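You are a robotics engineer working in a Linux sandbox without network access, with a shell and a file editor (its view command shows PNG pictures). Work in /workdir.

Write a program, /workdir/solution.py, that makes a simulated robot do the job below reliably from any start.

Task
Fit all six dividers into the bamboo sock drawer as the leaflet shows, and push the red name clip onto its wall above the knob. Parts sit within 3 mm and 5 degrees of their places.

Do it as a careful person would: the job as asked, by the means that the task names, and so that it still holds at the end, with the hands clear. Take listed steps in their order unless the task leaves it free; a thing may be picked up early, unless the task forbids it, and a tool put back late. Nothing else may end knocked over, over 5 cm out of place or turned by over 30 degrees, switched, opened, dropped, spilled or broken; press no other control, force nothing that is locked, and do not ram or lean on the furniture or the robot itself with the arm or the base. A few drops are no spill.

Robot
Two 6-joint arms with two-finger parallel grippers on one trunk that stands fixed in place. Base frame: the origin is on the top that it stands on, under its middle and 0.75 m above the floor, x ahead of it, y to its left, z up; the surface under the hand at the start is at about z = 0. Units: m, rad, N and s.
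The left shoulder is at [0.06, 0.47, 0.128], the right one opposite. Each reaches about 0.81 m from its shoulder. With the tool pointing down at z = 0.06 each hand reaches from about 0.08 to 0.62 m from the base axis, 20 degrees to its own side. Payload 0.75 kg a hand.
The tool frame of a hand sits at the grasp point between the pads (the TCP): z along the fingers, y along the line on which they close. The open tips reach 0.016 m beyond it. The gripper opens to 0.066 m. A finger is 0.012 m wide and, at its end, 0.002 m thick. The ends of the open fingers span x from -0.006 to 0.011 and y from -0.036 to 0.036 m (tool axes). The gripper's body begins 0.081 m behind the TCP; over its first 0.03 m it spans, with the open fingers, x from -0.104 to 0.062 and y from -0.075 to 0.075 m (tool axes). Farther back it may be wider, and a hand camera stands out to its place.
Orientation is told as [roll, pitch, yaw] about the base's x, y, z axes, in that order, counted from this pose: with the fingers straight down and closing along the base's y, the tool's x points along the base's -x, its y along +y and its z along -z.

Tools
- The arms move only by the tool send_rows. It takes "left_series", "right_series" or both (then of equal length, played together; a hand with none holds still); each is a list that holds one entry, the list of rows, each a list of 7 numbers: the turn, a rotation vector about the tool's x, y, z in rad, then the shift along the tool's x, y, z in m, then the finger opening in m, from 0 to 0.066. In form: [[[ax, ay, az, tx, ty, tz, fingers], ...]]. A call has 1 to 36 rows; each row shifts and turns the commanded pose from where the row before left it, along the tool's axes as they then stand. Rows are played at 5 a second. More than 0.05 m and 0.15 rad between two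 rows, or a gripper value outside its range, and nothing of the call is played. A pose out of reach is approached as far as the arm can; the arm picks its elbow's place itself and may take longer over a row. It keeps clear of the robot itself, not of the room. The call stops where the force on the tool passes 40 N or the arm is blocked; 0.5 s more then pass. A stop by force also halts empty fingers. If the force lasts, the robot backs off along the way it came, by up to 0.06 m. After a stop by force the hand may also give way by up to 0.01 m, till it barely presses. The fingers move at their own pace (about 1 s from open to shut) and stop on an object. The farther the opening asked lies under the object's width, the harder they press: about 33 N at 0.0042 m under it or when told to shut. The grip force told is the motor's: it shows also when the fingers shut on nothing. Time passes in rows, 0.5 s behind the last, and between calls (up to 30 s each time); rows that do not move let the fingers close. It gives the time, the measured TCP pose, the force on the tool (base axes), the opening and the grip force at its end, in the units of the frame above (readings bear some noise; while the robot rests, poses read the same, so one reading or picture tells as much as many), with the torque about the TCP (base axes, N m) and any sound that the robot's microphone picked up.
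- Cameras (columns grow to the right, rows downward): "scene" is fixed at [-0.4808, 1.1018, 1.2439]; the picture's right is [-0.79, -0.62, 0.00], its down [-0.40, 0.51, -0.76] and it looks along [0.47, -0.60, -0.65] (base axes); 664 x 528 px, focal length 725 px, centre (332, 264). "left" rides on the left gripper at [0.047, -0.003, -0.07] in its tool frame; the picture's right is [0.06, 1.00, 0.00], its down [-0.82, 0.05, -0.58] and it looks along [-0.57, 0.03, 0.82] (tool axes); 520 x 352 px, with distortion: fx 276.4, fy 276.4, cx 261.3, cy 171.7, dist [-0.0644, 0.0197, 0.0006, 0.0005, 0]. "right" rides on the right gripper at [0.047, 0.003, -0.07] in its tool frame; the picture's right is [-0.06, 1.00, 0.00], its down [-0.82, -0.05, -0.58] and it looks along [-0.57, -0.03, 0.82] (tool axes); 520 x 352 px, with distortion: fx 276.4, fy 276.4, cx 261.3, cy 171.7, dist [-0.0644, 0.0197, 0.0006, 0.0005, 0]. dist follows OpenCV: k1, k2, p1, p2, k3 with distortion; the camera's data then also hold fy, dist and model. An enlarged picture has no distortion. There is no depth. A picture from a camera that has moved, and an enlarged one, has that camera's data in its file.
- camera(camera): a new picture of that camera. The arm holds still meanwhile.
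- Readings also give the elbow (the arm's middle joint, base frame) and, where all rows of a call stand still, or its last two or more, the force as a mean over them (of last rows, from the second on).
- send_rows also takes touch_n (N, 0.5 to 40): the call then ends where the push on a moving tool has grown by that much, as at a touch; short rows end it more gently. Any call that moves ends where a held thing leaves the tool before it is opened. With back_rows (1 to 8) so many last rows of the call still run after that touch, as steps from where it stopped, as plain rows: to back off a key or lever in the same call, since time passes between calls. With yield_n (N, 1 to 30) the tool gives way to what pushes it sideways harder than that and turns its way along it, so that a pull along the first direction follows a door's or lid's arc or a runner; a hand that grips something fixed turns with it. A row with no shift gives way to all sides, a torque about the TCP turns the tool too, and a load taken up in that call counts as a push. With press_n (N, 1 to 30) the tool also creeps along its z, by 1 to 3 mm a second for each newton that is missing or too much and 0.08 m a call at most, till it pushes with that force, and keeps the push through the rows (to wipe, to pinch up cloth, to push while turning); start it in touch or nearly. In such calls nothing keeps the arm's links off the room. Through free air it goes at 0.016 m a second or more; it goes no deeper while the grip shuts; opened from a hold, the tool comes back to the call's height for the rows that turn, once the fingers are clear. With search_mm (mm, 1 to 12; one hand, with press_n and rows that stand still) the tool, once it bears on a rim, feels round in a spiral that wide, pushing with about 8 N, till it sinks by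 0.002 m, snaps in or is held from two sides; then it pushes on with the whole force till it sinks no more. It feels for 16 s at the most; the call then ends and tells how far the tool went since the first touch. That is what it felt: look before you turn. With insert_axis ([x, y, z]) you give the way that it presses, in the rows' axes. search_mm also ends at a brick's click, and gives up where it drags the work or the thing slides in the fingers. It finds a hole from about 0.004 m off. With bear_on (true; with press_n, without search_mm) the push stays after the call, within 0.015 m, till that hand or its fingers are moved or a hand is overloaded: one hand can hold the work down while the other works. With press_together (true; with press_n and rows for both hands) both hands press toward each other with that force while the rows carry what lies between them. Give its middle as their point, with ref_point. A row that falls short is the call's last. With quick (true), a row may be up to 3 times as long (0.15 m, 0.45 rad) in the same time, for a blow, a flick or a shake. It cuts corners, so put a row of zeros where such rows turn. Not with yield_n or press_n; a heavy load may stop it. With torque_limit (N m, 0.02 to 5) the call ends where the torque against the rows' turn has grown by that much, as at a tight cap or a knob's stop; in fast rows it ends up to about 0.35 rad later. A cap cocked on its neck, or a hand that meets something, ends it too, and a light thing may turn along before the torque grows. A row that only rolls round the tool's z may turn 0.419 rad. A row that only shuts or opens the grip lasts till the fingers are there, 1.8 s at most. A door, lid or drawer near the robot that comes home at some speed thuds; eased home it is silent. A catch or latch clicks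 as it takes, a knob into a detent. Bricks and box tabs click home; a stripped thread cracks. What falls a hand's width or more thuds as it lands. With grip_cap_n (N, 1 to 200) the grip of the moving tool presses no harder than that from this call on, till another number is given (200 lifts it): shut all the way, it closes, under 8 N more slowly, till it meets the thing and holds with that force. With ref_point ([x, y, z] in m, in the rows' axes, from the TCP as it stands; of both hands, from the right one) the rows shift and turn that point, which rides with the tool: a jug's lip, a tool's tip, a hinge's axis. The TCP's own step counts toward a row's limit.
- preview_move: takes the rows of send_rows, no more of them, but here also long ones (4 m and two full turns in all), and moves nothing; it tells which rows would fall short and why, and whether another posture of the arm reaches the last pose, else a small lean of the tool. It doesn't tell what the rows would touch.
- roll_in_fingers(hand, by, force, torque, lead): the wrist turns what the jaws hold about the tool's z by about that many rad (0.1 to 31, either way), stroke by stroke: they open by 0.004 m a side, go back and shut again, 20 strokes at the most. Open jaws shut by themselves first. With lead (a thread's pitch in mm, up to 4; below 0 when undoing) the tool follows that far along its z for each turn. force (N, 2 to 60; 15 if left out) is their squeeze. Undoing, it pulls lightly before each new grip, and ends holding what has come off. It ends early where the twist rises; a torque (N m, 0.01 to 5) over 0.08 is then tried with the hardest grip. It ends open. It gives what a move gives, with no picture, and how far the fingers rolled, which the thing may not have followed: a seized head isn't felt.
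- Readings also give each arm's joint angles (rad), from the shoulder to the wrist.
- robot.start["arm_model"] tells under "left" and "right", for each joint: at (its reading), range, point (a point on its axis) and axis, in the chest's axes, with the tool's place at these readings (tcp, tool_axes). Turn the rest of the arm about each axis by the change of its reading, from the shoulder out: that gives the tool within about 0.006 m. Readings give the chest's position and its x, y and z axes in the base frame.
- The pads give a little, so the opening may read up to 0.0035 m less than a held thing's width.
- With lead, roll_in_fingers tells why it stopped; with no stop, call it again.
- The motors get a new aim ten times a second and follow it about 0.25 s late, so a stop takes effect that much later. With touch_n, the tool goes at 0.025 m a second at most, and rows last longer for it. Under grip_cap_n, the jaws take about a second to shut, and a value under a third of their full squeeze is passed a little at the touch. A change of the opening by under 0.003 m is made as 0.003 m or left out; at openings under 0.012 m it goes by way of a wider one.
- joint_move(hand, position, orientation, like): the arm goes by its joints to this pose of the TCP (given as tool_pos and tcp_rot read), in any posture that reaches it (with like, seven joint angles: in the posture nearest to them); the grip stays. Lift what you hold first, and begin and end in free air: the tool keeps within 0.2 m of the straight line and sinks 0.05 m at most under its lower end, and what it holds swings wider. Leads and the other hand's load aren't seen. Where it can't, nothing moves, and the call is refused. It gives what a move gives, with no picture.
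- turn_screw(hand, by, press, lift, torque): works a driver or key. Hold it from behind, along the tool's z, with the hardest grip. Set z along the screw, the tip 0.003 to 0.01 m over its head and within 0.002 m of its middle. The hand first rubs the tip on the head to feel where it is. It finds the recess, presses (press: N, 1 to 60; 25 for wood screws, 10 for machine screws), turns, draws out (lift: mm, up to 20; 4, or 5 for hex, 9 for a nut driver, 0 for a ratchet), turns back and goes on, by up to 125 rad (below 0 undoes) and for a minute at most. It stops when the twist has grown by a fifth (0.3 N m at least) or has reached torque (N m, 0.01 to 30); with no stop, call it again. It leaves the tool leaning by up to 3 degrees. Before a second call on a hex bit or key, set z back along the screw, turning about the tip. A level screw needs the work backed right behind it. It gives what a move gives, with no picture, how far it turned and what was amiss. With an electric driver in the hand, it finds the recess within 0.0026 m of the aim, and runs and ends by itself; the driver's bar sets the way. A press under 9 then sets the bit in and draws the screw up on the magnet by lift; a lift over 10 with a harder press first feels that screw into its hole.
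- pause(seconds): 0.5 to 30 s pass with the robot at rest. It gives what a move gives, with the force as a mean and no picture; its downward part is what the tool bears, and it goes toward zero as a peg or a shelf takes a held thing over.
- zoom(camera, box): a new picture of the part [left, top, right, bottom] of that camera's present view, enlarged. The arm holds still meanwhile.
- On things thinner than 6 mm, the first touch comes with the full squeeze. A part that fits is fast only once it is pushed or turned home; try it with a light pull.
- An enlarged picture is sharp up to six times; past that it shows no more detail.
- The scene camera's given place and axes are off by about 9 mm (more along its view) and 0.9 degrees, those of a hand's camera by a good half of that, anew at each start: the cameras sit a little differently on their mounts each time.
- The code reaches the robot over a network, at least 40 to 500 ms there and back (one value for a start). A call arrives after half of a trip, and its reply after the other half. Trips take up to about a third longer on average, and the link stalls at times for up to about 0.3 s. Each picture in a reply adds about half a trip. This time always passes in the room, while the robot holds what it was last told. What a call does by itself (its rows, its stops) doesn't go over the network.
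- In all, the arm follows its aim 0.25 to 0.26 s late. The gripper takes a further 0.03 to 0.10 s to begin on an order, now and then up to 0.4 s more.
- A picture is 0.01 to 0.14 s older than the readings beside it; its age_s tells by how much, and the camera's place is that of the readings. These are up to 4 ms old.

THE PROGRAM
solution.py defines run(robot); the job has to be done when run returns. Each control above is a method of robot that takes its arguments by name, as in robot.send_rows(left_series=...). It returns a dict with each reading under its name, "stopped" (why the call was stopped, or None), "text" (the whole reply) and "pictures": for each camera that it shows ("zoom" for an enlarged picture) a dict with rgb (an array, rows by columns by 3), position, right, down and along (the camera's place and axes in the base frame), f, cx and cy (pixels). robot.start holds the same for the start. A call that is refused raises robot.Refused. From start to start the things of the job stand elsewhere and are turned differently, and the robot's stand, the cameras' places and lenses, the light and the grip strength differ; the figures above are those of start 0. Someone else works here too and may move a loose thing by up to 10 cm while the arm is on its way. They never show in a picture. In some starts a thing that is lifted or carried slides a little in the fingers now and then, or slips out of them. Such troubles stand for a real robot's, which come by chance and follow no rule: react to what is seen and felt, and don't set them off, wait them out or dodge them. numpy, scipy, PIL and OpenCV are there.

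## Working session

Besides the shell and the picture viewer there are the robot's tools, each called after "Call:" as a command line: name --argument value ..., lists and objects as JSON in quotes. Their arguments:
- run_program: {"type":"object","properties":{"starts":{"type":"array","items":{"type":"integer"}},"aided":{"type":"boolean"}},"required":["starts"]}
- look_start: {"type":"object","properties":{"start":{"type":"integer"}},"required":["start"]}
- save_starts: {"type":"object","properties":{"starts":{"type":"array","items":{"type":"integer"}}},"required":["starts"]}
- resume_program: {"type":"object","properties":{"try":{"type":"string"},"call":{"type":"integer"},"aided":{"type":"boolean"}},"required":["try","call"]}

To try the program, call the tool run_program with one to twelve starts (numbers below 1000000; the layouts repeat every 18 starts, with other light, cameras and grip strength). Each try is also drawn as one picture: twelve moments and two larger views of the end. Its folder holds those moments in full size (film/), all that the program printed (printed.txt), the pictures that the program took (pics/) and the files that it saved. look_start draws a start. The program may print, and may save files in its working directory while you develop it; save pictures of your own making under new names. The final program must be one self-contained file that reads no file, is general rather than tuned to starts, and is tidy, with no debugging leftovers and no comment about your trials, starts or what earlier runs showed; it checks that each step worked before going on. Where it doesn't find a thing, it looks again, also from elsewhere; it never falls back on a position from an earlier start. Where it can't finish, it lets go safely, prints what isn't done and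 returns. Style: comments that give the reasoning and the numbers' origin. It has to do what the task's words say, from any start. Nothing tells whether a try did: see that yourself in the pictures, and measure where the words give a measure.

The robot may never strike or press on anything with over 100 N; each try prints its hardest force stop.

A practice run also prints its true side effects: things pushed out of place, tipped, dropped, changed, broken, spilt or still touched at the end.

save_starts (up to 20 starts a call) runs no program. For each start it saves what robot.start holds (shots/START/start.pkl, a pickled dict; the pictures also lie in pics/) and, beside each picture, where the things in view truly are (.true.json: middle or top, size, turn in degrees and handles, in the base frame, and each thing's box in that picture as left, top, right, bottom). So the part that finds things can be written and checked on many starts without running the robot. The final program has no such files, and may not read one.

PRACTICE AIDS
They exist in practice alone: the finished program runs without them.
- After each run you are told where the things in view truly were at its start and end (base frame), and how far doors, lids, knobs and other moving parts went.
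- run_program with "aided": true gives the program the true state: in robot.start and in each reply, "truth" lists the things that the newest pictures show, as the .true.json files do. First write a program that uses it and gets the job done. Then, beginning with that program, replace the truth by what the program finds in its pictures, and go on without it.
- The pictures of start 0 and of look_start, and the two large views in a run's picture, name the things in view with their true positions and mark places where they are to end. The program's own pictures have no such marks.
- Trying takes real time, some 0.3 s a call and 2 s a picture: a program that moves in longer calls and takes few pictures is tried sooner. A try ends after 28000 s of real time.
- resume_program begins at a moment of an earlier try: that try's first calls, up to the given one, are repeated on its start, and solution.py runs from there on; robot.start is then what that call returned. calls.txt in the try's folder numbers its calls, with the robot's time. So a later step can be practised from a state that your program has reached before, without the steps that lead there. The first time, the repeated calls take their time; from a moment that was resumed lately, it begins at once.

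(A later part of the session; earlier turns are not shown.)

```bash
cd /workdir && cat src/p3_vision.py
```

```text
# ---------------------------------------------------------------------------------------------
# Fitting outlines to pictures
# ---------------------------------------------------------------------------------------------

class Outline:
    """Edge points as a view should show them.

    owner: index of the body; axis: the body's axis along which the edge runs; points: in the
    base frame; normals: across the edge in the picture; change: the step in shade along them;
    faint: whether it may well not show: a crease in shadow, or an edge against unknown things.
    """

    def __init__(self, owner, axis, points, pixels, normals, change, faint):
        self.owner, self.axis, self.points, self.pixels = owner, axis, points, pixels
        self.normals, self.change, self.faint = normals, change, faint
        self.contrast = np.linalg.norm(change, axis=1)


def agreement(step, size):
    """A step along the expected change of shade, discounted where the whole step (of that size)
    points elsewhere: fully up to 45 degrees off, not at all from 73 degrees on."""
    return np.maximum(step, 0) * np.clip((step / (size + 1e-6) - 0.3) / 0.4, 0, 1)


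FULL_EDGE = 0.35  # an edge with this share of the typical contrast counts in full


class View:
    """A picture, its camera's pose (T) and the doubt about that. The camera's own hand (in the
    camera's axes) and the other parts of the robot hide some of the things."""

    def __init__(self, picture, T, doubt, others=(), hand=None):
        self.lens, self.f, self.others, self.hand = picture, picture['f'], list(others), hand
        self.rgb = np.ascontiguousarray(picture['rgb'], np.uint8)
        self.soft = cv2.GaussianBlur(self.rgb.astype(np.float32), (0, 0), 0.7)
        self.size = np.array(self.rgb.shape[1::-1])
        self.T, self.expected, self.doubt = T, T, doubt

    def screens(self):
        return self.others + ([Body(self.hand.shape, self.T @ self.hand.T)] if self.hand else [])

    def pixels(self, local):
        """Pixels of points given in the camera's axes; whole numbers are pixel middles."""
        lens, depth = self.lens, np.maximum(local[..., 2], 1e-3)
        x, y = np.clip(local[..., 0] / depth, -3, 3), np.clip(local[..., 1] / depth, -3, 3)
        if lens.get('dist') is not None:
            k1, k2, p1, p2, k3 = map(float, lens['dist'])
            r2 = x * x + y * y
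            k = 1 + r2 * (k1 + r2 * (k2 + r2 * k3))
            x, y = (x * k + 2 * p1 * x * y + p2 * (r2 + 2 * x * x),
                    y * k + p1 * (r2 + 2 * y * y) + 2 * p2 * x * y)
        return np.stack([self.f * x + lens['cx'] - 0.5,
                         lens.get('fy', self.f) * y + lens['cy'] - 0.5], -1)

    def project(self, points):
        return self.pixels(apply(inverse(self.T), points))

    def rays(self, pixels):
        if not len(pixels):
            return np.zeros((0, 3))
        lens = self.lens
        K = np.array([[self.f, 0, lens['cx'] - 0.5], [0, lens.get('fy', self.f), lens['cy'] - 0.5],
                      [0, 0, 1]])
        dist = None if lens.get('dist') is None else np.array(lens['dist'], float)
        flat = cv2.undistortPoints(np.array(pixels, float).reshape(-1, 1, 2), K, dist)[:, 0]
        return np.c_[flat, np.ones(len(flat))] @ self.T[:3, :3].T

    def on_level(self, pixels, z):
        """Where the pixels' rays meet the level z (far off for rays that never do)."""
        rays = self.rays(pixels)
        return self.T[:3, 3] + rays * ((z - self.T[2, 3]) / np.minimum(rays[:, 2], -1e-3))[:, None]

    def shows(self, pixels, margin=3):
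        return ((pixels > margin) & (pixels < self.size - 1 - margin)).all(-1)

    def colours(self, pixels):
        pixels = np.float32(pixels)
        return cv2.remap(self.soft, pixels[..., 0], pixels[..., 1], cv2.INTER_LINEAR,
                         borderMode=cv2.BORDER_REPLICATE)

    def lines(self):
        detector, shades = cv2.createLineSegmentDetector(), shade(self.soft)
        planes = [cv2.cvtColor(self.rgb, cv2.COLOR_RGB2GRAY),
                  np.uint8(np.clip(100 + 70 * (shades[..., 1] + shades[..., 2]), 0, 255))]
        found = [detector.detect(plane)[0] for plane in planes]
        return np.concatenate([np.zeros((1, 1, 4))] + [f for f in found if f is not None])

    def segments(self, hues):
        """The two ends of each straight edge that has one of these hues on a side."""
        a, b = self.lines[..., :2], self.lines[..., 2:]
        beside = (a + b) / 2 + unit(b - a) @ [[0, 1], [-1, 0]] * [[-2], [2]]
        off_hue = np.linalg.norm(shade(self.colours(beside))[..., None, 1:] - hues, axis=-1)
        return self.lines[off_hue.min((1, 2)) < 0.35 + 0.2 * np.abs(hues).max()].reshape(-1, 2, 2)

    def outline(self, bodies, world, spacing=4, whole=False):
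        """The bodies' edge points that nothing in the world hides, spacing pixels apart."""
        eye, found = self.T[:3, 3], []
        for owner, body in enumerate(bodies):
            shape = body.shape
            points = apply(body.T, shape.points)
            pixels = self.project(points)
            i = np.flatnonzero(((points - eye) @ self.T[:3, 2] > 0.02)
                               & self.shows(pixels, -300 if whole else 3))
            tangents = shape.tangents[i] @ body.T[:3, :3].T
            along = self.project(points[i] + tangents * MM) - pixels[i]
            pitch = np.linalg.norm(along, axis=1) + 1e-6
            keep = ((shape.rank[i] % np.ceil(spacing / pitch).astype(int) == 0)
                    & (pitch * shape.count[i] > 1.5))
            i = i[keep]
            found.append((np.full(len(i), owner), shape.axis[i], points[i], pixels[i],
                          tangents[keep], along[keep]))
        owner, axis, points, pixels, tangents, along = map(np.concatenate, zip(*found))
        # Rays about a pixel to either side of each point tell which two faces meet there.
        rays = points - eye
        distance = np.linalg.norm(rays, axis=1)
        aside = unit(np.cross(rays, tangents)) * (1.2 * distance / self.f)[:, None]
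        normals = unit(along) @ [[0, 1], [-1, 0]]
        normals *= np.sign(((self.project(points + aside) - pixels) * normals).sum(1))[:, None]
        met = cast(eye, np.r_[rays, rays + aside, rays - aside], world + self.screens())
        depth, material, sideward = (a.reshape(3, -1) for a in met)
        change = SHADES[material[1], sideward[1]] - SHADES[material[2], sideward[2]]
        keep = (((1 - depth[0]) * distance < 0.7 * MM) & ((1 - depth.min(0)) * distance < 15 * MM)
                & (np.linalg.norm(change, axis=1) > 0.2) & (material != MATERIAL['dark']).all(0))
        level = (np.minimum(depth[1:], 2).max(0) - 1) * self.f < 8
        faint = ((material[1] == material[2]) | (level & (sideward[1] != sideward[2]))
                 | np.isin(material[1:], (MATERIAL['beyond'], MATERIAL['table'])).any(0))
        return Outline(*(a[keep] for a in (owner, axis, points, pixels, normals, change, faint)))

    def match(self, outline, reach):
        """For each point: how far along its normal the picture's edge is, a weight (0 to 1), and
        how much brighter it gets there (-1 to 1)."""
        if not len(outline.points):
            return np.zeros((3, 0))
        steps = np.arange(-reach - 2, reach + 2.01, 0.5)
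        pixels = outline.pixels[:, None] + steps[:, None] * outline.normals[:, None]
        along = (outline.normals @ [[0, 1], [-1, 0]])[:, None]
        rgb = sum(self.colours(pixels + k * along) for k in (-1.2, 0, 1.2)) / 3
        shades, steps = shade(rgb), steps[2:-2]
        change = shades[:, 4:] - shades[:, :-4]
        strength = agreement((change * unit(outline.change)[:, None]).sum(-1),
                             np.linalg.norm(change, axis=-1))
        # The slope of a logarithm peaks on an edge's dark side; times the brightness it doesn't.
        slope = strength * ((rgb[:, 4:] + rgb[:, :-4]).mean(-1) / 2 + 12)
        merit = np.minimum(strength / (FULL_EDGE * outline.contrast[:, None]), 1) + 0.1 * strength
        peak = ((slope[:, 1:-1] >= slope[:, :-2]) & (slope[:, 1:-1] > slope[:, 2:])
                & (strength[:, 1:-1] > 0.045))  # above the cameras' grain
        score = peak * merit[:, 1:-1] * np.exp(-0.5 * (steps[1:-1] / reach) ** 2)
        row, best = np.arange(len(score)), score.argmax(1) + 1
        a, b, c = (slope[row, best + k] for k in (-1, 0, 1))
        gap = steps[best] + 0.25 * (a - c) / np.minimum(a - 2 * b + c, -1e-6)
        weight = np.where(score.max(1) > 0, np.minimum(merit[row, best], 1), 0)
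        return np.where(weight > 0, gap, 0), weight, np.tanh(4 * change[row, best, 0])

    @functools.lru_cache(maxsize=1)
    def slopes(self):
        """The shade's slopes in eight directions, and their sizes."""
        down, right = (2 * g for g in np.gradient(shade(self.soft), axis=(0, 1)))
        slopes = [right * float(np.cos(a)) + down * float(np.sin(a)) for a in np.arange(8) * np.pi / 8]
        return [(g, np.sqrt(np.einsum('ijk,ijk->ij', g, g))) for g in slopes]

    @functools.lru_cache(maxsize=200)
    def edge_map(self, change, sector, slack):
        """How well an edge of this change and direction (16 sectors) shows near each pixel."""
        way = unit(np.array([change])) * (1 if sector < 8 else -1)
        across, size = self.slopes()[sector % 8]
        along = cv2.transform(self.slopes()[(sector + 4) % 8][0], way)
        strength = agreement(cv2.transform(across, way), size) - np.abs(along) - 0.02
        merit = np.uint8(255 * np.clip(strength / (FULL_EDGE * np.linalg.norm(change)), 0, 1))
        disc = cv2.getStructuringElement(cv2.MORPH_ELLIPSE, (2 * slack + 1, 2 * slack + 1))
        return cv2.GaussianBlur(cv2.dilate(merit, disc), (0, 0), 0.6 * slack)

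    def rate(self, outline, moves, slack):
        """For each of many moves (poses, applied in the base frame): how well the outline would
        lie on edges after it, give or take slack pixels. What leaves the picture counts a fifth."""
        if len(moves) > 3000:  # in halves, to spare memory
            return np.concatenate([self.rate(outline, m, slack) for m in np.array_split(moves, 2)])
        moves = np.float32(inverse(self.T) @ moves)
        sectors = np.round(np.arctan2(*outline.normals.T[::-1]) * 8 / np.pi).astype(int) % 16
        # Up to 40 points for each axis, or the long edges would drown the ends and slots.
        groups = [np.flatnonzero(outline.axis == k) for k in range(3)]
        chosen = np.concatenate([group[::len(group) // 40 + 1] for group in groups])
        total = np.zeros(len(moves))
        if len(sectors):
            local = moves[:, :3] @ np.float32(np.c_[outline.points[chosen], np.ones(len(chosen))]).T
            pixels = np.round(self.pixels(local.transpose(2, 0, 1))).astype(int)
            inside, pixels = self.shows(pixels, 0), np.clip(pixels, 0, self.size - 1)
            for i, shown, at in zip(chosen, inside, pixels):
                merit = self.edge_map(tuple(outline.change[i]), sectors[i], slack)[at[:, 1], at[:, 0]]
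                total += np.where(shown, merit / 255, 0.2)
        return total / max(len(chosen), 1)


class Fit:
    """Moves cameras and bodies till the bodies' outlines lie on the pictures' edges.

    beliefs: for each body that may move, (body, parent, pose, doubt): it is expected at that
    pose, relative to the parent if there is one, with these six standard deviations along and
    about its own axes. reaches: how many pixels far edges are sought, round by round.
    """

    def __init__(self, views, bodies, world, beliefs=(), reaches=(6, 4, 3, 2, 2), cameras=True):
        self.views, self.bodies = views, bodies
        beliefs = list(beliefs) + [(v, None, v.expected, v.doubt) for v in views if cameras]
        self.slots = {b[0]: slice(6 * i, 6 * i + 6) for i, b in enumerate(beliefs)}
        for reach in reaches:
            J, gap, weight, pixels_per_metre = self.edge_rows(world, reach)
            B, miss = self.belief_rows(beliefs, J.shape[1])
            step = np.zeros(J.shape[1])
            for scale in np.geomspace(reach, max(reach / 4, 0.5), 6):  # Geman-McClure weights
                trust = weight / (1 + ((gap - J @ step) / scale) ** 2) ** 2
                self.information = J.T @ (trust[:, None] * J) + B.T @ B
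                step = np.linalg.solve(self.information, J.T @ (trust * gap) - B.T @ miss)
            for thing, slot in self.slots.items():
                thing.T = nudge(thing.T, step[slot])
        self.hits = weight * (np.abs(gap - J @ step) < np.maximum(0.4 * MM * pixels_per_metre, 1))

    def edge_rows(self, world, reach):
        """How each unknown moves each edge point across its edge, and how far it should move."""
        rows = []
        for v, view in enumerate(self.views):
            outline = view.outline(self.bodies, world)
            points, n = outline.points, len(outline.points)
            across = np.stack([((view.project(points + 1e-5 * axis) - outline.pixels)
                                * outline.normals).sum(1) / 1e-5 for axis in np.eye(3)], 1)
            J = np.zeros((n, 6 * len(self.slots)))
            movers = [(view, np.ones(n, bool), -1)]
            movers += [(body, outline.owner == i, 1) for i, body in enumerate(self.bodies)]
            for thing, own, sign in movers:
                if thing in self.slots:
                    lever = np.cross(points[own] - thing.T[:3, 3], across[own])
                    J[own, self.slots[thing]] = sign * np.c_[across[own], lever]
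            rows.append((J, np.linalg.norm(across, axis=1), *view.match(outline, reach),
                         outline.owner, outline.axis, outline.faint, np.full(n, v)))
        J, pixels_per_metre, gap, weight, brighter, *labels = map(np.concatenate, zip(*rows))
        self.owner, self.axis, self.faint, self.seen_in = labels
        # Blur spreads bright faces, so that a thin part seems thicker, hence nearer, than it is.
        # How far is one more unknown for each body in each view.
        pairs = self.owner * len(self.views) + self.seen_in
        spread = brighter[:, None] * (pairs[:, None] == np.unique(pairs))
        return np.c_[J, spread], gap, weight, pixels_per_metre

    def belief_rows(self, beliefs, unknowns):
        B, miss = np.eye(unknowns) / 0.7, np.zeros(unknowns)  # blur spreads by up to 0.7 pixels
        for thing, parent, T, doubt in beliefs:
            T = T if parent is None else parent.T @ T
            scale = np.kron(np.eye(2), T[:3, :3].T) / np.array(doubt)[:, None]
            slot = self.slots[thing]
            B[slot, slot], miss[slot] = scale, scale @ offset(thing.T, T)
            if parent in self.slots:
                carried = np.eye(6)
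                carried[:3, 3:] = np.cross(T[:3, 3] - parent.T[:3, 3], np.eye(3))
                B[slot, self.slots[parent]] = -scale @ carried
        return B, miss

    def tally(self, body=None, view=None):
        """How many edge points were found, and how many expected, for each axis of the bodies."""
        counts = np.where(self.faint, 0.25 + 0.75 * self.hits, 1)
        if body is not None:
            counts *= self.owner == self.bodies.index(body)
        if view is not None:
            counts *= self.seen_in == self.views.index(view)
        return [np.bincount(self.axis, weights, 3) for weights in (counts * self.hits, counts)]

    def share(self, body=None, view=None):
        """The share of the expected edges that were found: over 0.7 if right, under 0.55 if not.

        The root lets short edges count, and a few points alone can't reach a high share.
        """
        found, expected = self.tally(body, view)
        return (found / np.maximum(np.sqrt(expected), 1)).sum() / max(np.sqrt(expected).sum(), 9)

    def evidence(self, body=None):
        """To rank rival poses: a pose gains nothing by having most of its edges hidden."""
        return (self.share(body) - 0.45) * np.sqrt(self.tally(body)[1]).sum()

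    def covariance(self, thing):
        """Of one thing's pose, with all else taken as known."""
        return np.linalg.inv(self.information[self.slots[thing], self.slots[thing]])


def doubt(metres, radians):
    return [metres] * 3 + [radians] * 3


def standing(metres, radians):
    """The doubt about a thing that stands upright on a level."""
    return [metres, metres, 0.1 * MM, 0.0005, 0.0005, radians]


def distinct(scores, places, apart, count):
    """Indices of the best scores whose places (rows of numbers) lie apart."""
    scores, chosen = np.array(scores, float), []
    while len(chosen) < count and scores.max(initial=0) > 0:
        chosen.append(scores.argmax())
        scores[np.abs(places - places[chosen[-1]]).max(1) < apart] = 0
    return chosen


def orient(view, bodies, world, reach):
    """Finds the pose of a camera that may be turned by reach (rad) from where it was expected."""
    outline, turns = view.outline(bodies, world, spacing=8), span(reach, 4 / view.f)
    steps = np.array(list(itertools.product(turns, turns, span(reach, 0.025),
                                            span(reach / 8, 0.01))))
    poses = np.array([view.T @ pose(matrix(s[:3]), (0, 0, s[3])) for s in steps])
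    scores = view.rate(outline, view.T @ np.linalg.inv(poses), slack=2)
    results = []
    for T in [view.T] + list(poses[distinct(scores, steps[:, :2], 6 / view.f, 3)]):
        view.T = T
        results.append((Fit([view], bodies, world, reaches=(8, 5, 3, 2, 2)), view.T))
    fit, view.T = max(results, key=lambda result: result[0].share())
    return fit


def anywhere(points, _):
    """Which points lie on the part of the table that the arms can work on."""
    return (np.abs(points[:, 0] - 0.38) < 0.3) & (np.abs(points[:, 1] - 0.1) < 0.6)


def near(T, reach):
    return lambda points, more: np.linalg.norm(points[:, :2] - T[:2, 3], axis=1) < reach + more


def level_edges(view, hues, z, shortest, longest, where):
    """Straight edges beside such hues, taken to lie level at z: (middle, direction, length)."""
    ends = view.on_level(view.segments(hues).reshape(-1, 2), z).reshape(-1, 2, 3)
    middle, along = ends.mean(1), ends[:, 1] - ends[:, 0]
    length, angle = np.linalg.norm(along, axis=1), np.arctan2(along[:, 1], along[:, 0])
    usable = (length > shortest) & (length < longest) & where(middle, 0.55 * longest)
    places = np.c_[middle, length / 4]
    return [(middle[i], angle[i], length[i]) for i in distinct(length * usable, places, 3 * MM, 50)]


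def candidates(view, shape, rests, world, where, count, slack=2):
    """The likeliest poses of a shape, from the picture's straight edges.

    rests: (T, z, half) for each edge of the shape that may be the one seen: T puts that edge
    on the x axis, z is its height above the table and half is half its length.
    """
    poses, scores = [], []
    for rest, z, half in rests:
        edges = level_edges(view, shape.hues, z, min(0.8 * half, 0.03), 2.2 * half, where)
        for middle, angle, length in edges:
            slides = np.array([turn(z=a) @ shift(x=x) for a in span(0.001 / length, 0.003 / half)
                               for x in span(max(half - length / 2, 0) + 4 * MM, 4 * MM)])
            for flip in (0, np.pi):
                frame = shift(*middle) @ turn(z=angle + flip)
                body = Body(shape, frame @ rest)
                outline = view.outline([body], world + [body], spacing=8, whole=True)
                if len(outline.points) >= 8:
                    slid = frame @ slides @ rest
                    rating = view.rate(outline, slid @ inverse(body.T), slack) * where(slid[:, :3, 3], 0)
                    poses.append(slid[rating.argmax()])
                    scores.append(rating.max())
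    return likeliest(shape, poses, scores, count)


def likeliest(shape, poses, scores, count):
    """The best rated of the poses, without near repeats."""
    corners = np.array([apply(T, shape.corners) for T in poses]).reshape(-1, 8, 3)
    places = np.c_[corners.min(1), corners.max(1), corners[:, ::2].mean(1)]
    return [poses[i] for i in distinct(scores, places, 8 * MM, count) if scores[i] > 0.3]


def upright_rests(shape, half_length=None, half_width=None, ends=False):
    """The top edges of a shape that stands on the mat, as candidates wants them."""
    a, b = half_length or shape.half_length, half_width or shape.half_width
    rests = [(shift(y=b, z=-shape.height), MAT_Z + shape.height, a)]
    if ends:
        rests.append((shift(y=a, z=-shape.height) @ turn(z=np.pi / 2), MAT_Z + shape.height, b))
    return rests


def strange_segments(view, shape, world):
    """The longest straight edges of a shape's hues that belong to none of the known things."""
    known = np.zeros(view.rgb.shape[:2], np.uint8)
    for pixel in view.outline(world, world, spacing=3).pixels:
        cv2.circle(known, tuple(map(round, pixel)), 2, 1, -1)
    ends = np.clip(view.segments(shape.hues), 0, view.size - 1)
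    along = np.int32(np.linspace(ends[:, 0], ends[:, 1], 9) + 0.5)
    middles = ends.mean(1)
    strange = ((known[along[..., 1], along[..., 0]].mean(0) < 0.6)
               & anywhere(view.on_level(middles, 0.03), 0)
               & (cast(view.T[:3, 3], view.rays(middles), view.screens())[0] == np.inf))
    length = np.linalg.norm(ends[:, 1] - ends[:, 0], axis=1) * strange
    return ends[distinct(length * (length > 12), middles, 2, 40)]


def edges_in_space(views, shape, world):
    """The ends of such edges in the base frame, from where their pictures in two views cross."""
    segments = {view: strange_segments(view, shape, world) for view in views}
    rays = {view: view.rays(segments[view].reshape(-1, 2)).reshape(-1, 2, 3) for view in views}
    edges = []
    for a, b in itertools.permutations(views, 2):
        planes = unit(np.cross(rays[b][:, 0], rays[b][:, 1])).T
        depths = (b.T[:3, 3] - a.T[:3, 3]) @ planes / (rays[a] @ planes + 1e-12)
        ends = a.T[:3, 3] + depths[..., None] * rays[a][:, :, None]
        edges.append(ends.transpose(0, 2, 1, 3).reshape(-1, 2, 3))
    edges = np.concatenate(edges)
    length = np.linalg.norm(edges[:, 1] - edges[:, 0], axis=1)
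    possible = ((np.abs(edges[..., 2] - 0.1) < 0.105).all(1) & anywhere(edges.mean(1), 0)
                & (length > 0.02) & (length < 2.1 * shape.half_length))
    edges, length = edges[possible], length[possible]
    # Any two lines cross somewhere; a true edge also lies on one in the other views.
    along, support = np.linspace(edges[:, 0], edges[:, 1], 12), np.zeros(len(edges))
    for view in views:
        drawn = np.zeros(view.rgb.shape[:2], np.uint8)
        cv2.polylines(drawn, list(np.int32(segments[view] + 0.5)), False, 1, 2)
        pixels = np.int32(np.clip(view.project(along) + 0.5, 0, view.size - 1))
        support += drawn[pixels[..., 1], pixels[..., 0]].mean(0)
    places = np.c_[edges.mean(1), length / 4]
    return edges[distinct((support - 1.3) * np.sqrt(length), places, 8 * MM, 10)]


def fallen_candidates(views, shape, world, count):
    """The likeliest poses of a shape that may lie or lean any way: each of its four long edges
    is laid along each edge seen in space, then slid along it and rolled about it."""
    families = []
    for a, b in edges_in_space(views, shape, world):
        way, length = unit(b - a), np.linalg.norm(b - a)
        frame = shift(*(a + b) / 2) @ turn(z=np.arctan2(way[1], way[0])) @ turn(y=-np.arcsin(way[2]))
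        moves = np.array([shift(x=x) @ turn(x=roll) for roll in span(12 * DEG, 6 * DEG)
                          for x in span(max(shape.half_length - length / 2, 0) + 4 * MM, 4 * MM)])
        for (_, y, z), roll in itertools.product(shape.corners[:4], range(0, 360, 30)):
            rest = turn(x=roll * DEG) @ shift(0, -y, -z)
            body = Body(shape, frame @ rest)
            if body.middle()[2] > 0 and (body.middle() - frame[:3, 3]) @ frame[:3, 2] < 0.026:
                families.append((body, frame @ moves @ rest))
    ratings = [np.zeros(len(poses)) for _, poses in families]
    weights = np.full(len(families), 3.0)  # so that a pose which is hardly in view rates low
    for view in views:
        for i, (body, poses) in enumerate(families):
            outline = view.outline([body], world + [body], spacing=8)
            weight = np.sqrt(len(outline.points))
            ratings[i] += weight * view.rate(outline, poses @ inverse(body.T), slack=2)
            weights[i] += weight
    best = [poses[rating.argmax()] for (_, poses), rating in zip(families, ratings)]
    return likeliest(shape, best, [r.max() / w for r, w in zip(ratings, weights)], count)


# A finger's edges against the background, as its hand's camera sees them (tool frame, mm; y is
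# counted from the pad): the far side, the tip and the near side.
FINGER_EDGES = np.array([[(-13.7, 3.39, -20), (-1.0, 0, 16)], [(0.0, 0, 16), (6.8, 0, 16)],
                         [(9.0, 1.53, 16), (16.1, 17.56, -20)]]) * MM


class FingerView(View):
    """A hand camera's picture of its own open fingers; T is the camera in the tool frame."""

    def outline(self, bodies=(), world=()):
        lines = [(edge + (0, WIDE / 2, 0)) * (1, s, 1) for s in (-1, 1) for edge in FINGER_EDGES]
        runs = [np.linspace(a, b, int(np.linalg.norm(b - a) / MM))[1:-1] for a, b in lines]
        points = np.concatenate(runs)
        tangents = np.concatenate([np.gradient(run, axis=0) for run in runs])
        pixels, none = self.project(points), np.zeros(len(points), int)
        normals = unit(self.project(points + 0.1 * tangents) - pixels) @ [[0, -1], [1, 0]]
        return Outline(none, none, points, pixels, normals * np.sign(points[:, 1:2]),
                       np.tile([0.8, 0, 0], (len(points), 1)), none)


def camera_mount(pictures, nominal):
    """Where a hand camera truly sits, from its fingers. In the mean of pictures from many poses
    only they stay sharp. Mounts differ by up to 2 cm, but by only a fraction of a degree."""
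    mean = np.mean([picture['rgb'] for picture in pictures], 0)
    view = FingerView(dict(pictures[0], rgb=mean), nominal, doubt(6 * MM, 0.004))
    steps = np.array(list(itertools.product(span(0.016, MM), span(0.016, MM), span(0.024, 2 * MM))))
    poses = np.array([nominal @ shift(*step) for step in steps])
    scores = view.rate(view.outline(), nominal @ np.linalg.inv(poses), slack=2)
    results = []
    for i in distinct(scores + 1e-3, steps, 3 * MM, 6):
        view.T = poses[i]
        results.append((Fit([view], [], [], reaches=(6, 4, 3, 2, 2)).share(), view.T))
    return max(results, key=lambda result: result[0])
```

```bash
cd /workdir && cat src/p4_arm.py src/p5_bench.py
```

```text
# ---------------------------------------------------------------------------------------------
# The arms
# ---------------------------------------------------------------------------------------------

WIDE = 0.066                                             # the gripper's full opening
DOWN = pose(np.diag([-1.0, 1.0, -1.0]))                  # the tool at zero roll, pitch and yaw
UPPER, FORE, HAND = np.array([0.0595, 0, 0.3]), 0.3, 0.1997  # link lengths, from the arm model
# The joints' ranges less a margin, which also keeps elbow and wrist from stretching out straight.
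LOWEST = np.array([-2.6, -1.6, 0.42, -2.4, 0.22, -2.95])
HIGHEST = np.array([2.6, 1.17, 2.85, 2.4, 2.12, 2.95])
STIFFNESS = np.array([43, 265, 227, 10, 37, 10])  # N m / rad
LIGHT_JOINTS = [0, 3, 4, 5]  # these carry little weight and so move in fine steps


def hand_spheres(opening):
    """Spheres (x, y, z, radius) round the gripper, in its tool frame."""
    half = opening / 2 / MM
    spheres = [(47, 0, -80, 26), (-75, 0, -115, 42), (0, 0, -140, 50), (0, 0, -200, 50)]
    spheres += [(0, y, -97, 32) for y in (-52, -18, 18, 52)]
    for x, y, z, radius in ((3, 1, 12, 5), (3, 3, 4, 9), (2, 6, -10, 14), (0, 9, -30, 20),
                            (0, 10, -58, 28)):
        spheres += [(x, s * (half + y), z, radius) for s in (-1, 1)]
    return np.array(spheres) * MM


class Arm:
    """One arm: its joints (q), its calibration, and moves that allow for its friction."""

    def __init__(self, robot, side):
        self.robot, self.side = robot, side
        self.shoulder = np.array([0.06, 0.47 if side == 'left' else -0.47, 0.1279])
        self.errors = np.zeros(16)  # joint offsets, sag, the base's place, the hand's pose
        self.bias = np.zeros(6)     # what the last look showed beyond these
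        self.samples = []
        self.load = self.grip = None  # what it holds, and that thing's pose in the tool frame
        self.opening = WIDE
        self.read(robot.start)
        self.lens = robot.start['pictures'][side]
        self.mount = inverse(self.links(self.q)[2]) @ camera_pose(self.lens)
        self.take_up(robot.start)

    def read(self, reply):
        """Joint angles come in steps of 0.1 degree; the tool's pose, as read, refines them."""
        q = np.delete(reply[self.side + '_joint angles'], 2)  # the third of the seven is fixed
        if self.side == 'left':
            q *= (-1, 1, 1, -1, 1, -1)
        T = tool_pose(*reply[self.side + '_tool_pos'], *reply[self.side + '_tcp_rot'])
        weights = 0.0005 / np.array(doubt(0.1 * MM, 0.0005))
        J = jacobian(lambda angles: self.links(angles)[2], q) * weights[:, None]
        miss = offset(T, self.links(q)[2]) * weights
        self.q = q + np.linalg.solve(J.T @ J + np.eye(6), J.T @ miss)
        self.width = reply[self.side + '_grip_width']

    def links(self, q):
        """The poses of upper arm, forearm and tool, as the motors have them."""
        upper = shift(*self.shoulder) @ turn(z=q[0]) @ turn(y=q[1])
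        fore = upper @ pose(matrix((0, q[2], 0)), UPPER)
        wrist = fore @ pose(matrix((0, 0, q[3])) @ matrix((0, q[4], 0)), (0, 0, FORE))
        return upper, fore, wrist @ pose(matrix((0, 0, q[5])), (0, 0, HAND))

    def joints(self, T):
        """The inverse of links, with the elbow up and the wrist bent down."""
        wrist = T[:3, 3] - HAND * T[:3, 2] - self.shoulder
        far, upper, bend = np.linalg.norm(wrist), np.linalg.norm(UPPER), np.arctan2(*UPPER[::2])
        rise, fold = np.arccos(np.clip([(upper ** 2 + far ** 2 - FORE ** 2) / (2 * upper * far),
                                        (far ** 2 - upper ** 2 - FORE ** 2) / (2 * upper * FORE)],
                                       -1, 1))
        q = [np.arctan2(wrist[1], wrist[0]), np.arccos(wrist[2] / far) - rise - bend, fold + bend]
        R = (matrix((0, 0, q[0])) @ matrix((0, q[1] + q[2], 0))).T @ T[:3, :3]
        return np.array(q + [np.arctan2(R[1, 2], R[0, 2]), np.arccos(np.clip(R[2, 2], -1, 1)),
                             np.arctan2(R[2, 1], -R[2, 0])])

    @staticmethod
    def reaches(q):
        """How far out the wrist is from the shoulder and from the elbow."""
        fore = FORE * np.sin(q[1] + q[2])
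        return UPPER[0] * np.cos(q[1]) + UPPER[2] * np.sin(q[1]) + fore, fore

    def joint_errors(self, q):
        """True less read angles: offsets, and a sag of shoulder and elbow that grows with reach."""
        return self.errors[:6] + np.r_[0, self.errors[6:8] * self.reaches(q), 0, 0, 0]

    def ends(self):
        return shift(*self.errors[8:10]), pose(matrix(self.errors[13:]), self.errors[10:13])

    def true_links(self, q):
        base, hand = self.ends()
        upper, fore, tool = self.links(q + self.joint_errors(q))
        return base @ upper, base @ fore, nudge(base @ tool @ hand, self.bias)

    def tool(self, q=None):
        """Where the fingers truly are."""
        return self.true_links(self.q if q is None else q)[2]

    def solve(self, T, margin=0.0):
        """The joint readings at which the fingers truly are at T; None if that is out of reach."""
        base, hand = self.ends()
        true = self.joints(inverse(base) @ nudge(T, -self.bias) @ inverse(hand))
        q = true - self.joint_errors(true - self.joint_errors(true))
        stretch = min(q[2], true[2]) > LOWEST[2] + 2 * margin
        return q if stretch and (q > LOWEST + margin).all() and (q < HIGHEST - margin).all() else None

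    def calibrate(self):
        """Fits the errors to the camera poses that were measured: (q, pose, covariance)."""
        usual = np.r_[[0.04] * 6, 0.03, 0.03, 0.03, 0.03, [1.5 * MM] * 3, [0.006] * 3]
        unexplained = np.diag(np.square(doubt(0.8 * MM, 0.002)))
        scales = [np.linalg.cholesky(np.linalg.inv(c + unexplained)).T for *_, c in self.samples]
        self.bias = np.zeros(6)

        def misses(x):
            self.errors = x * usual
            return np.concatenate([x] + [scale @ offset(self.tool(q) @ self.mount, T)
                                         for (q, T, _), scale in zip(self.samples, scales)])

        result = least_squares(misses, self.errors / usual, loss='soft_l1', f_scale=2, max_nfev=12)
        self.errors = result.x * usual

    def bodies(self, q=None):
        upper, fore, tool = self.true_links(self.q if q is None else q)
        return [Body(UPPER_ARM, upper), Body(FOREARM, fore), Body(hand_shape(self.width), tool)]

    def clearance(self, q, obstacles, opening=None, loaded=True):
        """How far the arm and what it holds are from the obstacles."""
        upper, fore, tool = self.true_links(q)
        hand = hand_spheres(self.width if opening is None else opening)
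        limb = np.outer([0.06, 0.12, 0.18, 0.24, 0.3], (0, 0, 1))
        points = [apply(tool, hand[:, :3]), apply(upper, limb), apply(fore, limb - (0, 0, 0.06))]
        radii = [hand[:, 3], np.full(10, 0.05)]
        if loaded and self.load:
            points.append(apply(tool @ self.grip, self.load.shape.points[::12]))
            radii.append(np.zeros(len(points[-1])))
        points, radii = np.concatenate(points), np.concatenate(radii)
        return min((body.distances(points) - radii).min() for body in obstacles)

    def friction(self, q):
        """Each joint's droop below its command, and the dead band round that (rad), as measured
        by comparing readings with commands. The shoulder's grow with the weight on it."""
        out = self.reaches(q)[0] - 0.45
        return (np.array([0, 22 + 58 * out, 5.5, 0, 0, 0]) * 1e-3,
                np.array([3.4, 18 + 27 * out, 9, 2.5, 4, 4.3]) * 1e-3)

    def send(self, commands, **options):
        """Plays joint commands as rows, 36 to a call."""
        for first in range(0, len(commands), 36):
            rows = []
            for command in commands[first:first + 36]:
                aim = self.links(command)[2]
                step, self.aim = inverse(self.aim) @ aim, aim
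                rows.append([float(x) for x in (*rotvec(step[:3, :3]), *step[:3, 3], self.opening)])
            reply = self.robot.send_rows(**{self.side + '_series': [rows]}, **options)
            self.read(reply)
            if self.load:
                self.load.T = self.tool() @ self.grip
            if reply['stopped']:
                self.take_up(reply)
                raise Trouble(f'the {self.side} arm was stopped: {reply["stopped"]}')
        return reply

    def take_up(self, reply):
        """Rows count from the commanded pose (aim), which no reading tells. At the start and
        after a stop, a joint move to the spot sets it."""
        self.aim = self.links(self.q - self.friction(self.q)[0])[2]
        angles = Rotation.from_matrix((self.aim @ DOWN)[:3, :3]).as_euler('xyz')
        self.read(self.robot.joint_move(hand=self.side, position=self.aim[:3, 3].tolist(),
                                        orientation=angles.tolist(),
                                        like=list(map(float, reply[self.side + '_joint angles']))))

    def follow(self, path):
        """Moves through joint positions. Each command leads its joint by the dead band; the last
        one lies in the band's middle, where the joint doesn't creep."""
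        commands, way, anchor = [], np.zeros(6), self.q
        for i, q in enumerate(path):
            ahead = path[min(i + 2, len(path) - 1)]
            moving = np.abs(ahead - anchor) > 0.001
            way, anchor = np.where(moving, np.sign(ahead - anchor), way), np.where(moving, ahead, anchor)
            droop, band = self.friction(q)
            commands.append(q - droop + band * way)
        return self.send(commands + [commands[-1]] * 2 + [q - droop])

    def sweep(self, stops, pace=1.0):
        """Moves by the joints through the stops, with a soft start and end."""
        dense = np.concatenate([np.linspace(a, b, 12) for a, b in zip([self.q] + stops, stops)])
        tools = [self.tool(q) for q in dense]
        rows = np.cumsum([0] + [rows_between(a, b) / pace for a, b in zip(tools, tools[1:])])
        at = ease(rows[-1]) * rows[-1]
        self.follow(list(np.transpose([np.interp(at, rows, joint) for joint in dense.T])))

    def line(self, goal, pace=0.4):
        """Moves the fingers straight to the goal."""
        start = self.tool()
        path = [self.solve(nudge(start, t * offset(goal, start)), margin=-0.04)
                for t in ease(rows_between(start, goal) / pace)]
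        if any(q is None for q in path):
            raise Trouble(f'the {self.side} arm does not reach')
        self.follow(path)

    def trim(self, goal, point=np.eye(4), within=0.5 * MM):
        """Brings a point that rides with the tool exactly over its goal, at the right heading.

        Shoulder and elbow stick and slip by 2 mm, so they stay; the hand leans a little instead.
        The heading counts as its effect 15 cm out, at a long divider's end.
        """
        weights = np.array([1, 1, 0, 0.03, 0.03, 0.15])
        for _ in range(5):
            J = jacobian(lambda q: self.tool(q) @ point, self.q)[:, LIGHT_JOINTS] * weights[:, None]
            miss, step = offset(goal @ point, self.tool() @ point) * weights, np.zeros(6)
            step[LIGHT_JOINTS] = np.linalg.solve(J.T @ J + 0.03 ** 2 * np.eye(4), J.T @ miss)
            if np.linalg.norm(miss[[0, 1, 5]]) < within:
                return
            droop, band = self.friction(self.q)
            command, way = self.joints(self.aim), np.sign(step)
            lead = np.clip((command + droop - self.q) * way, 0.7 * band, 2.5 * band)
            wanted = self.q - droop + lead * way + np.clip(step, -0.03, 0.03)
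            self.send([np.where(np.abs(step) > 0.0005, wanted, command)])

    def push_down(self, force):
        """Presses straight down for a moment, by bending each joint's spring as that needs."""
        here = self.tool()
        sinks = -jacobian(self.tool, self.q)[2]
        rest, bend = self.q - self.friction(self.q)[0], force * sinks / STIFFNESS
        r = self.send([rest + t * bend for t in (0.2, 0.4, 0.6, 0.8, 1, 1, 1)])
        log('push', force, r.get(self.side + '_mean force'), offset(self.tool(), here) / MM)
        self.send([self.q - self.friction(self.q)[0] + t * bend for t in (0.6, 0.3, 0)])

    def set_fingers(self, opening):
        self.opening = opening
        self.send([self.joints(self.aim)] * 2)


def jacobian(place, q):
    here = place(q)
    return np.transpose([offset(place(q + 1e-4 * axis), here) / 1e-4 for axis in np.eye(6)])


def tool_pose(x, y, z, roll, pitch, yaw):
    return shift(x, y, z) @ turn(z=yaw) @ turn(y=pitch) @ turn(x=roll) @ DOWN


def camera_pose(picture):
    u, _, v = np.linalg.svd(np.transpose([picture['right'], picture['down'], picture['along']]))
    return pose(u @ v, picture['position'])


def rows_between(a, b):
    """How many rows a move takes at 3 cm or 0.075 rad a row, which leaves room for the leads."""
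    step = offset(a, b)
    return max(np.linalg.norm(step[:3]) / 0.03, np.linalg.norm(step[3:]) / 0.075)


def ease(rows):
    """Fractions of a way, row by row, with four rows to speed up and four to slow down."""
    speeds = np.convolve(np.ones(int(rows) + 1), np.ones(min(int(rows) + 1, 4)))
    return np.cumsum(speeds) / speeds.sum()


# ---------------------------------------------------------------------------------------------
# Keeping track of what is where
# ---------------------------------------------------------------------------------------------

SURE = 0.58  # share of its edges from which a thing counts as seen

# Poses of both hands for the first look round: above all that stands on the board, and varied
# in every joint, so that the pictures calibrate the arms.
ROUND = [((0.22, 0.06, 0.20, -0.2, -0.3, 0.3), (0.33, -0.38, 0.20, 0.0, -0.4, 1.5)),
         ((0.44, 0.20, 0.23, 0.0, 0.0, 1.3), (0.33, -0.20, 0.19, 0.0, 0.1, -0.3)),
         ((0.37, 0.42, 0.28, 0.0, 0.1, 0.0), (0.22, -0.19, 0.16, 0.0, -0.6, 0.0)),
         ((0.49, 0.29, 0.21, 0.0, -0.1, -2.3), (0.25, -0.02, 0.20, 0.2, -0.4, 0.5)),
         ((0.36, 0.33, 0.22, 0.0, -0.4, -1.5), (0.30, -0.12, 0.24, 0.0, -0.5, 1.2)),
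         ((0.22, 0.31, 0.18, 0.0, -0.4, -0.2), (0.47, -0.11, 0.20, 0.0, -0.5, 1.9))]


def overlap(a, b):
    inside = a.shape.points[::5] * (0.98, 0.2, 0.9) + (0, 0, 3 * MM)
    return BOARD not in (a.shape, b.shape) and np.mean(b.distances(apply(a.T, inside)) < MM) > 0.04


def knob_vote(drawer, views, world):
    """Above zero if the knob is on the side where the drawer's pose has it, else below zero."""
    vote = 0.0
    for view, (sign, flip) in itertools.product(views, ((1, 0), (-1, np.pi))):
        T, eye = drawer.T @ turn(z=flip), view.T[:3, 3]
        points = apply(T, KNOB + [(0, 0, 0), (-0.04, 0, 0.01), (0.04, 0, 0.01)])
        pixels, ray = view.project(points), points[0] - eye
        size = 0.01 * view.f * abs(ray @ T[:3, 1]) / (ray @ ray)  # of the stem's foot, in pixels
        if (size > 2.5 and view.shows(pixels).all()
                and cast(eye, points - eye, world + view.screens())[0].min() > 1):
            knob, *wall = shade(view.colours(pixels[None])[0])
            difference = np.linalg.norm(wall - knob, axis=1).min()  # about 0.8 with a knob, else 0.1
            vote += sign * min(difference / 0.35 - 1, 1) * min(size / 6, 1)
    return vote


class Bench:
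    """The things on the table and the means to look at them."""

    def __init__(self, robot):
        self.robot = robot
        self.arms = [Arm(robot, 'left'), Arm(robot, 'right')]
        self.scene_lens = robot.start['pictures']['scene']
        self.scene_pose = camera_pose(self.scene_lens)
        self.board = self.drawer = None
        self.things = []
        self.seats = {}  # the fitted parts' poses in the drawer

    def holder(self, body):
        return next((arm for arm in self.arms if arm.load is body), None)

    def view(self, arm=None, points=None):
        """A new picture from an arm's camera (or else the scene's), enlarged round the points."""
        name, lens = (arm.side, arm.lens) if arm else ('scene', self.scene_lens)
        T = arm.tool() @ arm.mount if arm else self.scene_pose
        size = np.array(lens['rgb'].shape[1::-1])
        low, high = np.zeros(2), size
        if points is not None:
            pixels = np.clip(View(lens, T, None).project(points), 0, size)
            margin = 14 if arm else 8
            low, high = pixels.min(0) - margin, pixels.max(0) + margin
        part = max(((high - low) / size).max(), 1 / 3 if arm else 1 / 6)
        if part < 0.85:
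            corner = np.clip((low + high - part * size) / 2, 0, (1 - part) * size)
            box = np.r_[corner, corner + part * size].tolist()
            picture = self.robot.zoom(camera=name, box=box)['pictures']['zoom']
        else:
            picture = self.robot.camera(camera=name)['pictures'][name]
        view = View(picture, T, doubt(2 * MM, 0.005) if arm else doubt(0.2 * MM, 0.0002),
                    [body for each in self.arms if each is not arm for body in each.bodies()],
                    arm and Body(hand_shape(arm.width), inverse(arm.mount)))
        view.arm, view.q = arm, arm and arm.q
        return view

    def belief(self, body, views):
        """What is known about a body's pose before the pictures are looked at."""
        arm = self.holder(body)
        if arm:  # it may have slid between the pads, but not across them
            slide = [4 * MM, 0.6 * MM, 4 * MM, 0.015, 0.05, 0.015]
            own = next((view for view in views if view.arm is arm), None)
            if own:
                return body, own, inverse(arm.mount) @ arm.grip, slide
            return body, None, body.T, np.hypot(slide, doubt(2 * MM, 0.005))
        if body in self.seats:
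            play = [1.5 * MM, 0.5 * MM, 2 * MM, 0.02, 0.02, 0.005]
            return body, self.drawer, self.seats[body], play
        if body is self.drawer:
            return body, None, body.T, [4 * MM, 4 * MM, 0.3 * MM, 0.002, 0.002, 0.03]
        if body is self.board:
            return body, None, body.T, standing(2 * MM, 0.005)
        return body, None, body.T, [3 * MM, 3 * MM, 1 * MM, 0.03, 0.01, 0.05]

    def fit(self, views, reaches=(8, 5, 3, 2, 2)):
        """Fits everything to the views. What they don't show well stays where it was."""
        beliefs = [self.belief(body, views) for body in self.things]
        fit = Fit(views, list(self.things), self.things, beliefs, reaches)
        for body, parent, T, _ in beliefs:
            if fit.share(body) < SURE - 0.1:
                body.T = T if parent is None else parent.T @ T
        return fit

    def search(self, shape, views, others, where=anywhere, unsure=None, sources=None):
        """The best match of a shape among the others, wherever it stands: (share, body)."""
        if shape is BOARD:
            rests = upright_rests(shape, 0.428, 0.188, ends=True)
        else:
            rests = upright_rests(shape, ends=shape is DRAWER)
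        results = [(0.0, 0.0, None)]
        for view in sources or views:
            for T in candidates(view, shape, rests, others, where, 4):
                body = Body(shape, T)
                belief = (body, None, T, unsure or [0.01, 0.01, 1 * MM, 0.02, 0.005, 0.1])
                fit = Fit(views, [body], others + [body], [belief], (5, 3, 2, 2), cameras=False)
                if not any(overlap(body, other) for other in others):
                    results.append((fit.evidence(), fit.share(), body))
            _, share, body = max(results, key=lambda result: result[0])
            if share > 0.66:
                break
        return share, body

    def refind(self, body, views):
        """Looks for a body that is not quite, or not at all, where it was thought to be."""
        others, start = [thing for thing in self.things if thing is not body], body.T
        steps = np.array(list(itertools.product(span(0.02, 2 * MM), span(3 * MM, 3 * MM),
                                                span(0.02, 2 * MM), span(0.3, 0.02))))
        turns = {angle: start @ turn(y=angle) for angle in np.unique(steps[:, 3])}
        poses = np.array([turns[angle] for angle in steps[:, 3]])
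        poses[:, :3, 3] = apply(start, steps[:, :3])
        outlines = [view.outline([body], self.things) for view in views]
        scores = sum(view.rate(outline, poses @ inverse(start), slack=2) * len(outline.points) ** 0.5
                     for view, outline in zip(views, outlines))
        guesses = [start] + list(poses[distinct(scores, steps * (1, 1, 1, 0.1), 5 * MM, 4)])
        if not self.holder(body):
            found = self.search(body.shape, views, others, near(start, 0.16))[1]
            if found:
                guesses.append(found.T @ turn(z=np.pi * (found.T[:3, 0] @ start[:3, 0] < 0)))
        results = []
        for body.T in guesses:
            belief = (body, None, body.T, self.belief(body, [])[3])
            fit = Fit(views, [body], self.things, [belief], (5, 3, 2, 2), cameras=False)
            results.append((fit.evidence(), fit.share(), body.T))
        _, share, T = max(results, key=lambda result: result[0])
        log('refind', [round(r[1], 2) for r in results], offset(T, start) / MM)
        body.T = T if share > SURE - 0.1 else start
        self.note(body, views)

    def note(self, body, views):
        """Keeps a body's new pose relative to the hand or the drawer that it goes with."""
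        arm = self.holder(body)
        if arm:
            own = [view.T @ inverse(arm.mount) for view in views if view.arm is arm]
            arm.grip = inverse(own[0] if own else arm.tool()) @ body.T
        elif body in self.seats:
            self.seats[body] = inverse(self.drawer.T) @ body.T
        elif body is self.drawer:
            for part, seat in self.seats.items():
                part.T = body.T @ seat

    def look(self, targets, arms, points=None):
        """Measures the targets with the scene camera and these arms'; returns those not seen."""
        if points is None:
            points = np.concatenate([body.corners() for body in targets])
        views = [self.view(arm, points) for arm in [None, *arms]]
        before = [(body, body.T) for body in self.things]
        fit = self.fit(views)
        log('look', [round(fit.share(b), 2) for b in targets], [round(fit.share(view=v), 2) for v in views])
        lost = [body for body in targets if fit.share(body) < SURE + 0.1]
        if lost:
            for body, T in before:
                body.T = T
            resting = [body for body in self.things if not self.holder(body)]
            for view in views:
                view.T = view.expected
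                if view.arm and orient(view, resting, self.things, 0.02).share() < SURE - 0.1:
                    view.T = view.expected
            for body in lost:
                self.refind(body, views)
            fit = self.fit(views, (5, 3, 2, 2))
            log('again', [round(fit.share(b), 2) for b in targets], [round(fit.share(view=v), 2) for v in views])
        for body in self.things:
            if body is not self.drawer:
                self.note(body, views)
        for view in views[1:]:
            arm = view.arm
            arm.bias = np.zeros(6)
            arm.bias = offset(view.T @ inverse(arm.mount), arm.tool())
            log('  bias', arm.side, arm.bias / MM)
            if fit.share(view=view) > SURE:
                arm.samples = [s for s in arm.samples if np.abs(s[0] - arm.q).max() > 0.15]
                arm.samples.append((arm.q, view.T, fit.covariance(view)))
        show(self, views)
        return [body for body in targets if fit.share(body) < SURE]

    def overview(self):
        return self.view(None, list(itertools.product((0.15, 0.62), (-0.4, 0.62), (0, 0.08))))

    def map_table(self, overviews, closeups):
        """Finds everything and calibrates all cameras and both arms, from the first pictures."""
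        scene = without_arms(overviews)
        self.things = []
        for shape in (DRAWER, BOARD):  # that these lie level tells the camera's height and tilt
            where = near(self.things[0].T, 0.25) if self.things else anywhere
            share, body = self.search(shape, [scene], self.things, where, doubt(0.02, 0.02))
            if share < SURE - 0.1:
                raise Trouble('the board and the drawer are not to be seen')
            self.things.append(body)
            level = [(b, None, shift(*b.T[:2, 3], MAT_Z) @ turn(z=heading(b.T)), standing(0.1, 1))
                     for b in self.things]
            Fit([scene], self.things, self.things, level, (3, 3, 2))
        self.drawer, self.board = self.things
        missing = self.add_parts([SHORT] * 4 + [LONG] * 2, [scene], 0.66) + [CLIP]

        views = [scene]
        for arm in self.arms:
            own = [view for view in closeups if view.arm is arm]
            share, mount = camera_mount([view.lens for view in own], arm.mount)
            log('mount', arm.side, share, offset(mount, arm.mount) / MM)
            arm.mount, arm.samples = mount, []
            for view in own * 2:  # what can't be placed at first gets a second chance
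                if view not in views:
                    count = len(arm.samples)
                    view.T = view.expected = arm.tool(view.q) @ arm.mount
                    view.doubt, view.hand.T = doubt(0.02, 0.08), inverse(mount)
                    fit = orient(view, self.things, self.things, (0.15, 0.1, 0.05)[min(count, 2)])
                    log('orient', arm.side, fit.share(), offset(view.T, view.expected) / MM)
                    if fit.share() > SURE:
                        views.append(view)
                        arm.samples.append((view.q, view.T, fit.covariance(view)))
                        arm.calibrate()
            if len(arm.samples) < 4:
                raise Trouble(f'the {arm.side} camera does not find its bearings')
        self.fit(views, (4, 3, 2))
        missing = self.add_parts(missing, views, SURE - 0.1)
        fit = self.fit(views, (3, 2, 2))
        self.scene_pose = scene.T
        for arm in self.arms:
            arm.samples = [(v.q, v.T, fit.covariance(v)) for v in views if v.arm is arm]
            arm.calibrate()
        vote = knob_vote(self.drawer, views, self.things)
        log('knob', vote, 'shares', [round(fit.share(b), 2) for b in self.things])
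        if vote < 0:
            self.drawer.T = self.drawer.T @ turn(z=np.pi)
        self.survey_views = views
        return missing

    def add_parts(self, shapes, views, least):
        """Adds those of the shapes that show well enough, and returns the others."""
        missing = []
        for shape in shapes:
            share, body = (0, None) if shape in missing else self.search(shape, views, self.things)
            log('add', shape.half_length, share)
            if share > least:
                self.things.append(body)
            else:
                missing.append(shape)
        return missing


def without_arms(views):
    """One picture from several of the scene: each pixel from where the arms were farthest off."""
    gaps = []
    for view in views:
        free = np.ones(view.rgb.shape[:2], np.uint8)
        for body in view.others:
            cv2.fillConvexPoly(free, cv2.convexHull(np.int32(view.project(body.corners()))), 0)
        gaps.append(cv2.distanceTransform(free, cv2.DIST_L2, 3)
                    - cv2.distanceTransform(1 - free, cv2.DIST_L2, 3))
    # Among pictures with the arms well away, the latest wins.
    best = (np.minimum(gaps, 25) + 0.1 * np.arange(len(views))[:, None, None]).argmax(0)
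    rgb = np.take_along_axis(np.array([view.rgb for view in views]), best[None, ..., None], 0)[0]
    merged = View(dict(views[-1].lens, rgb=rgb), views[-1].T, doubt(0.012, 0.016))
    merged.arm = None
    return merged
```

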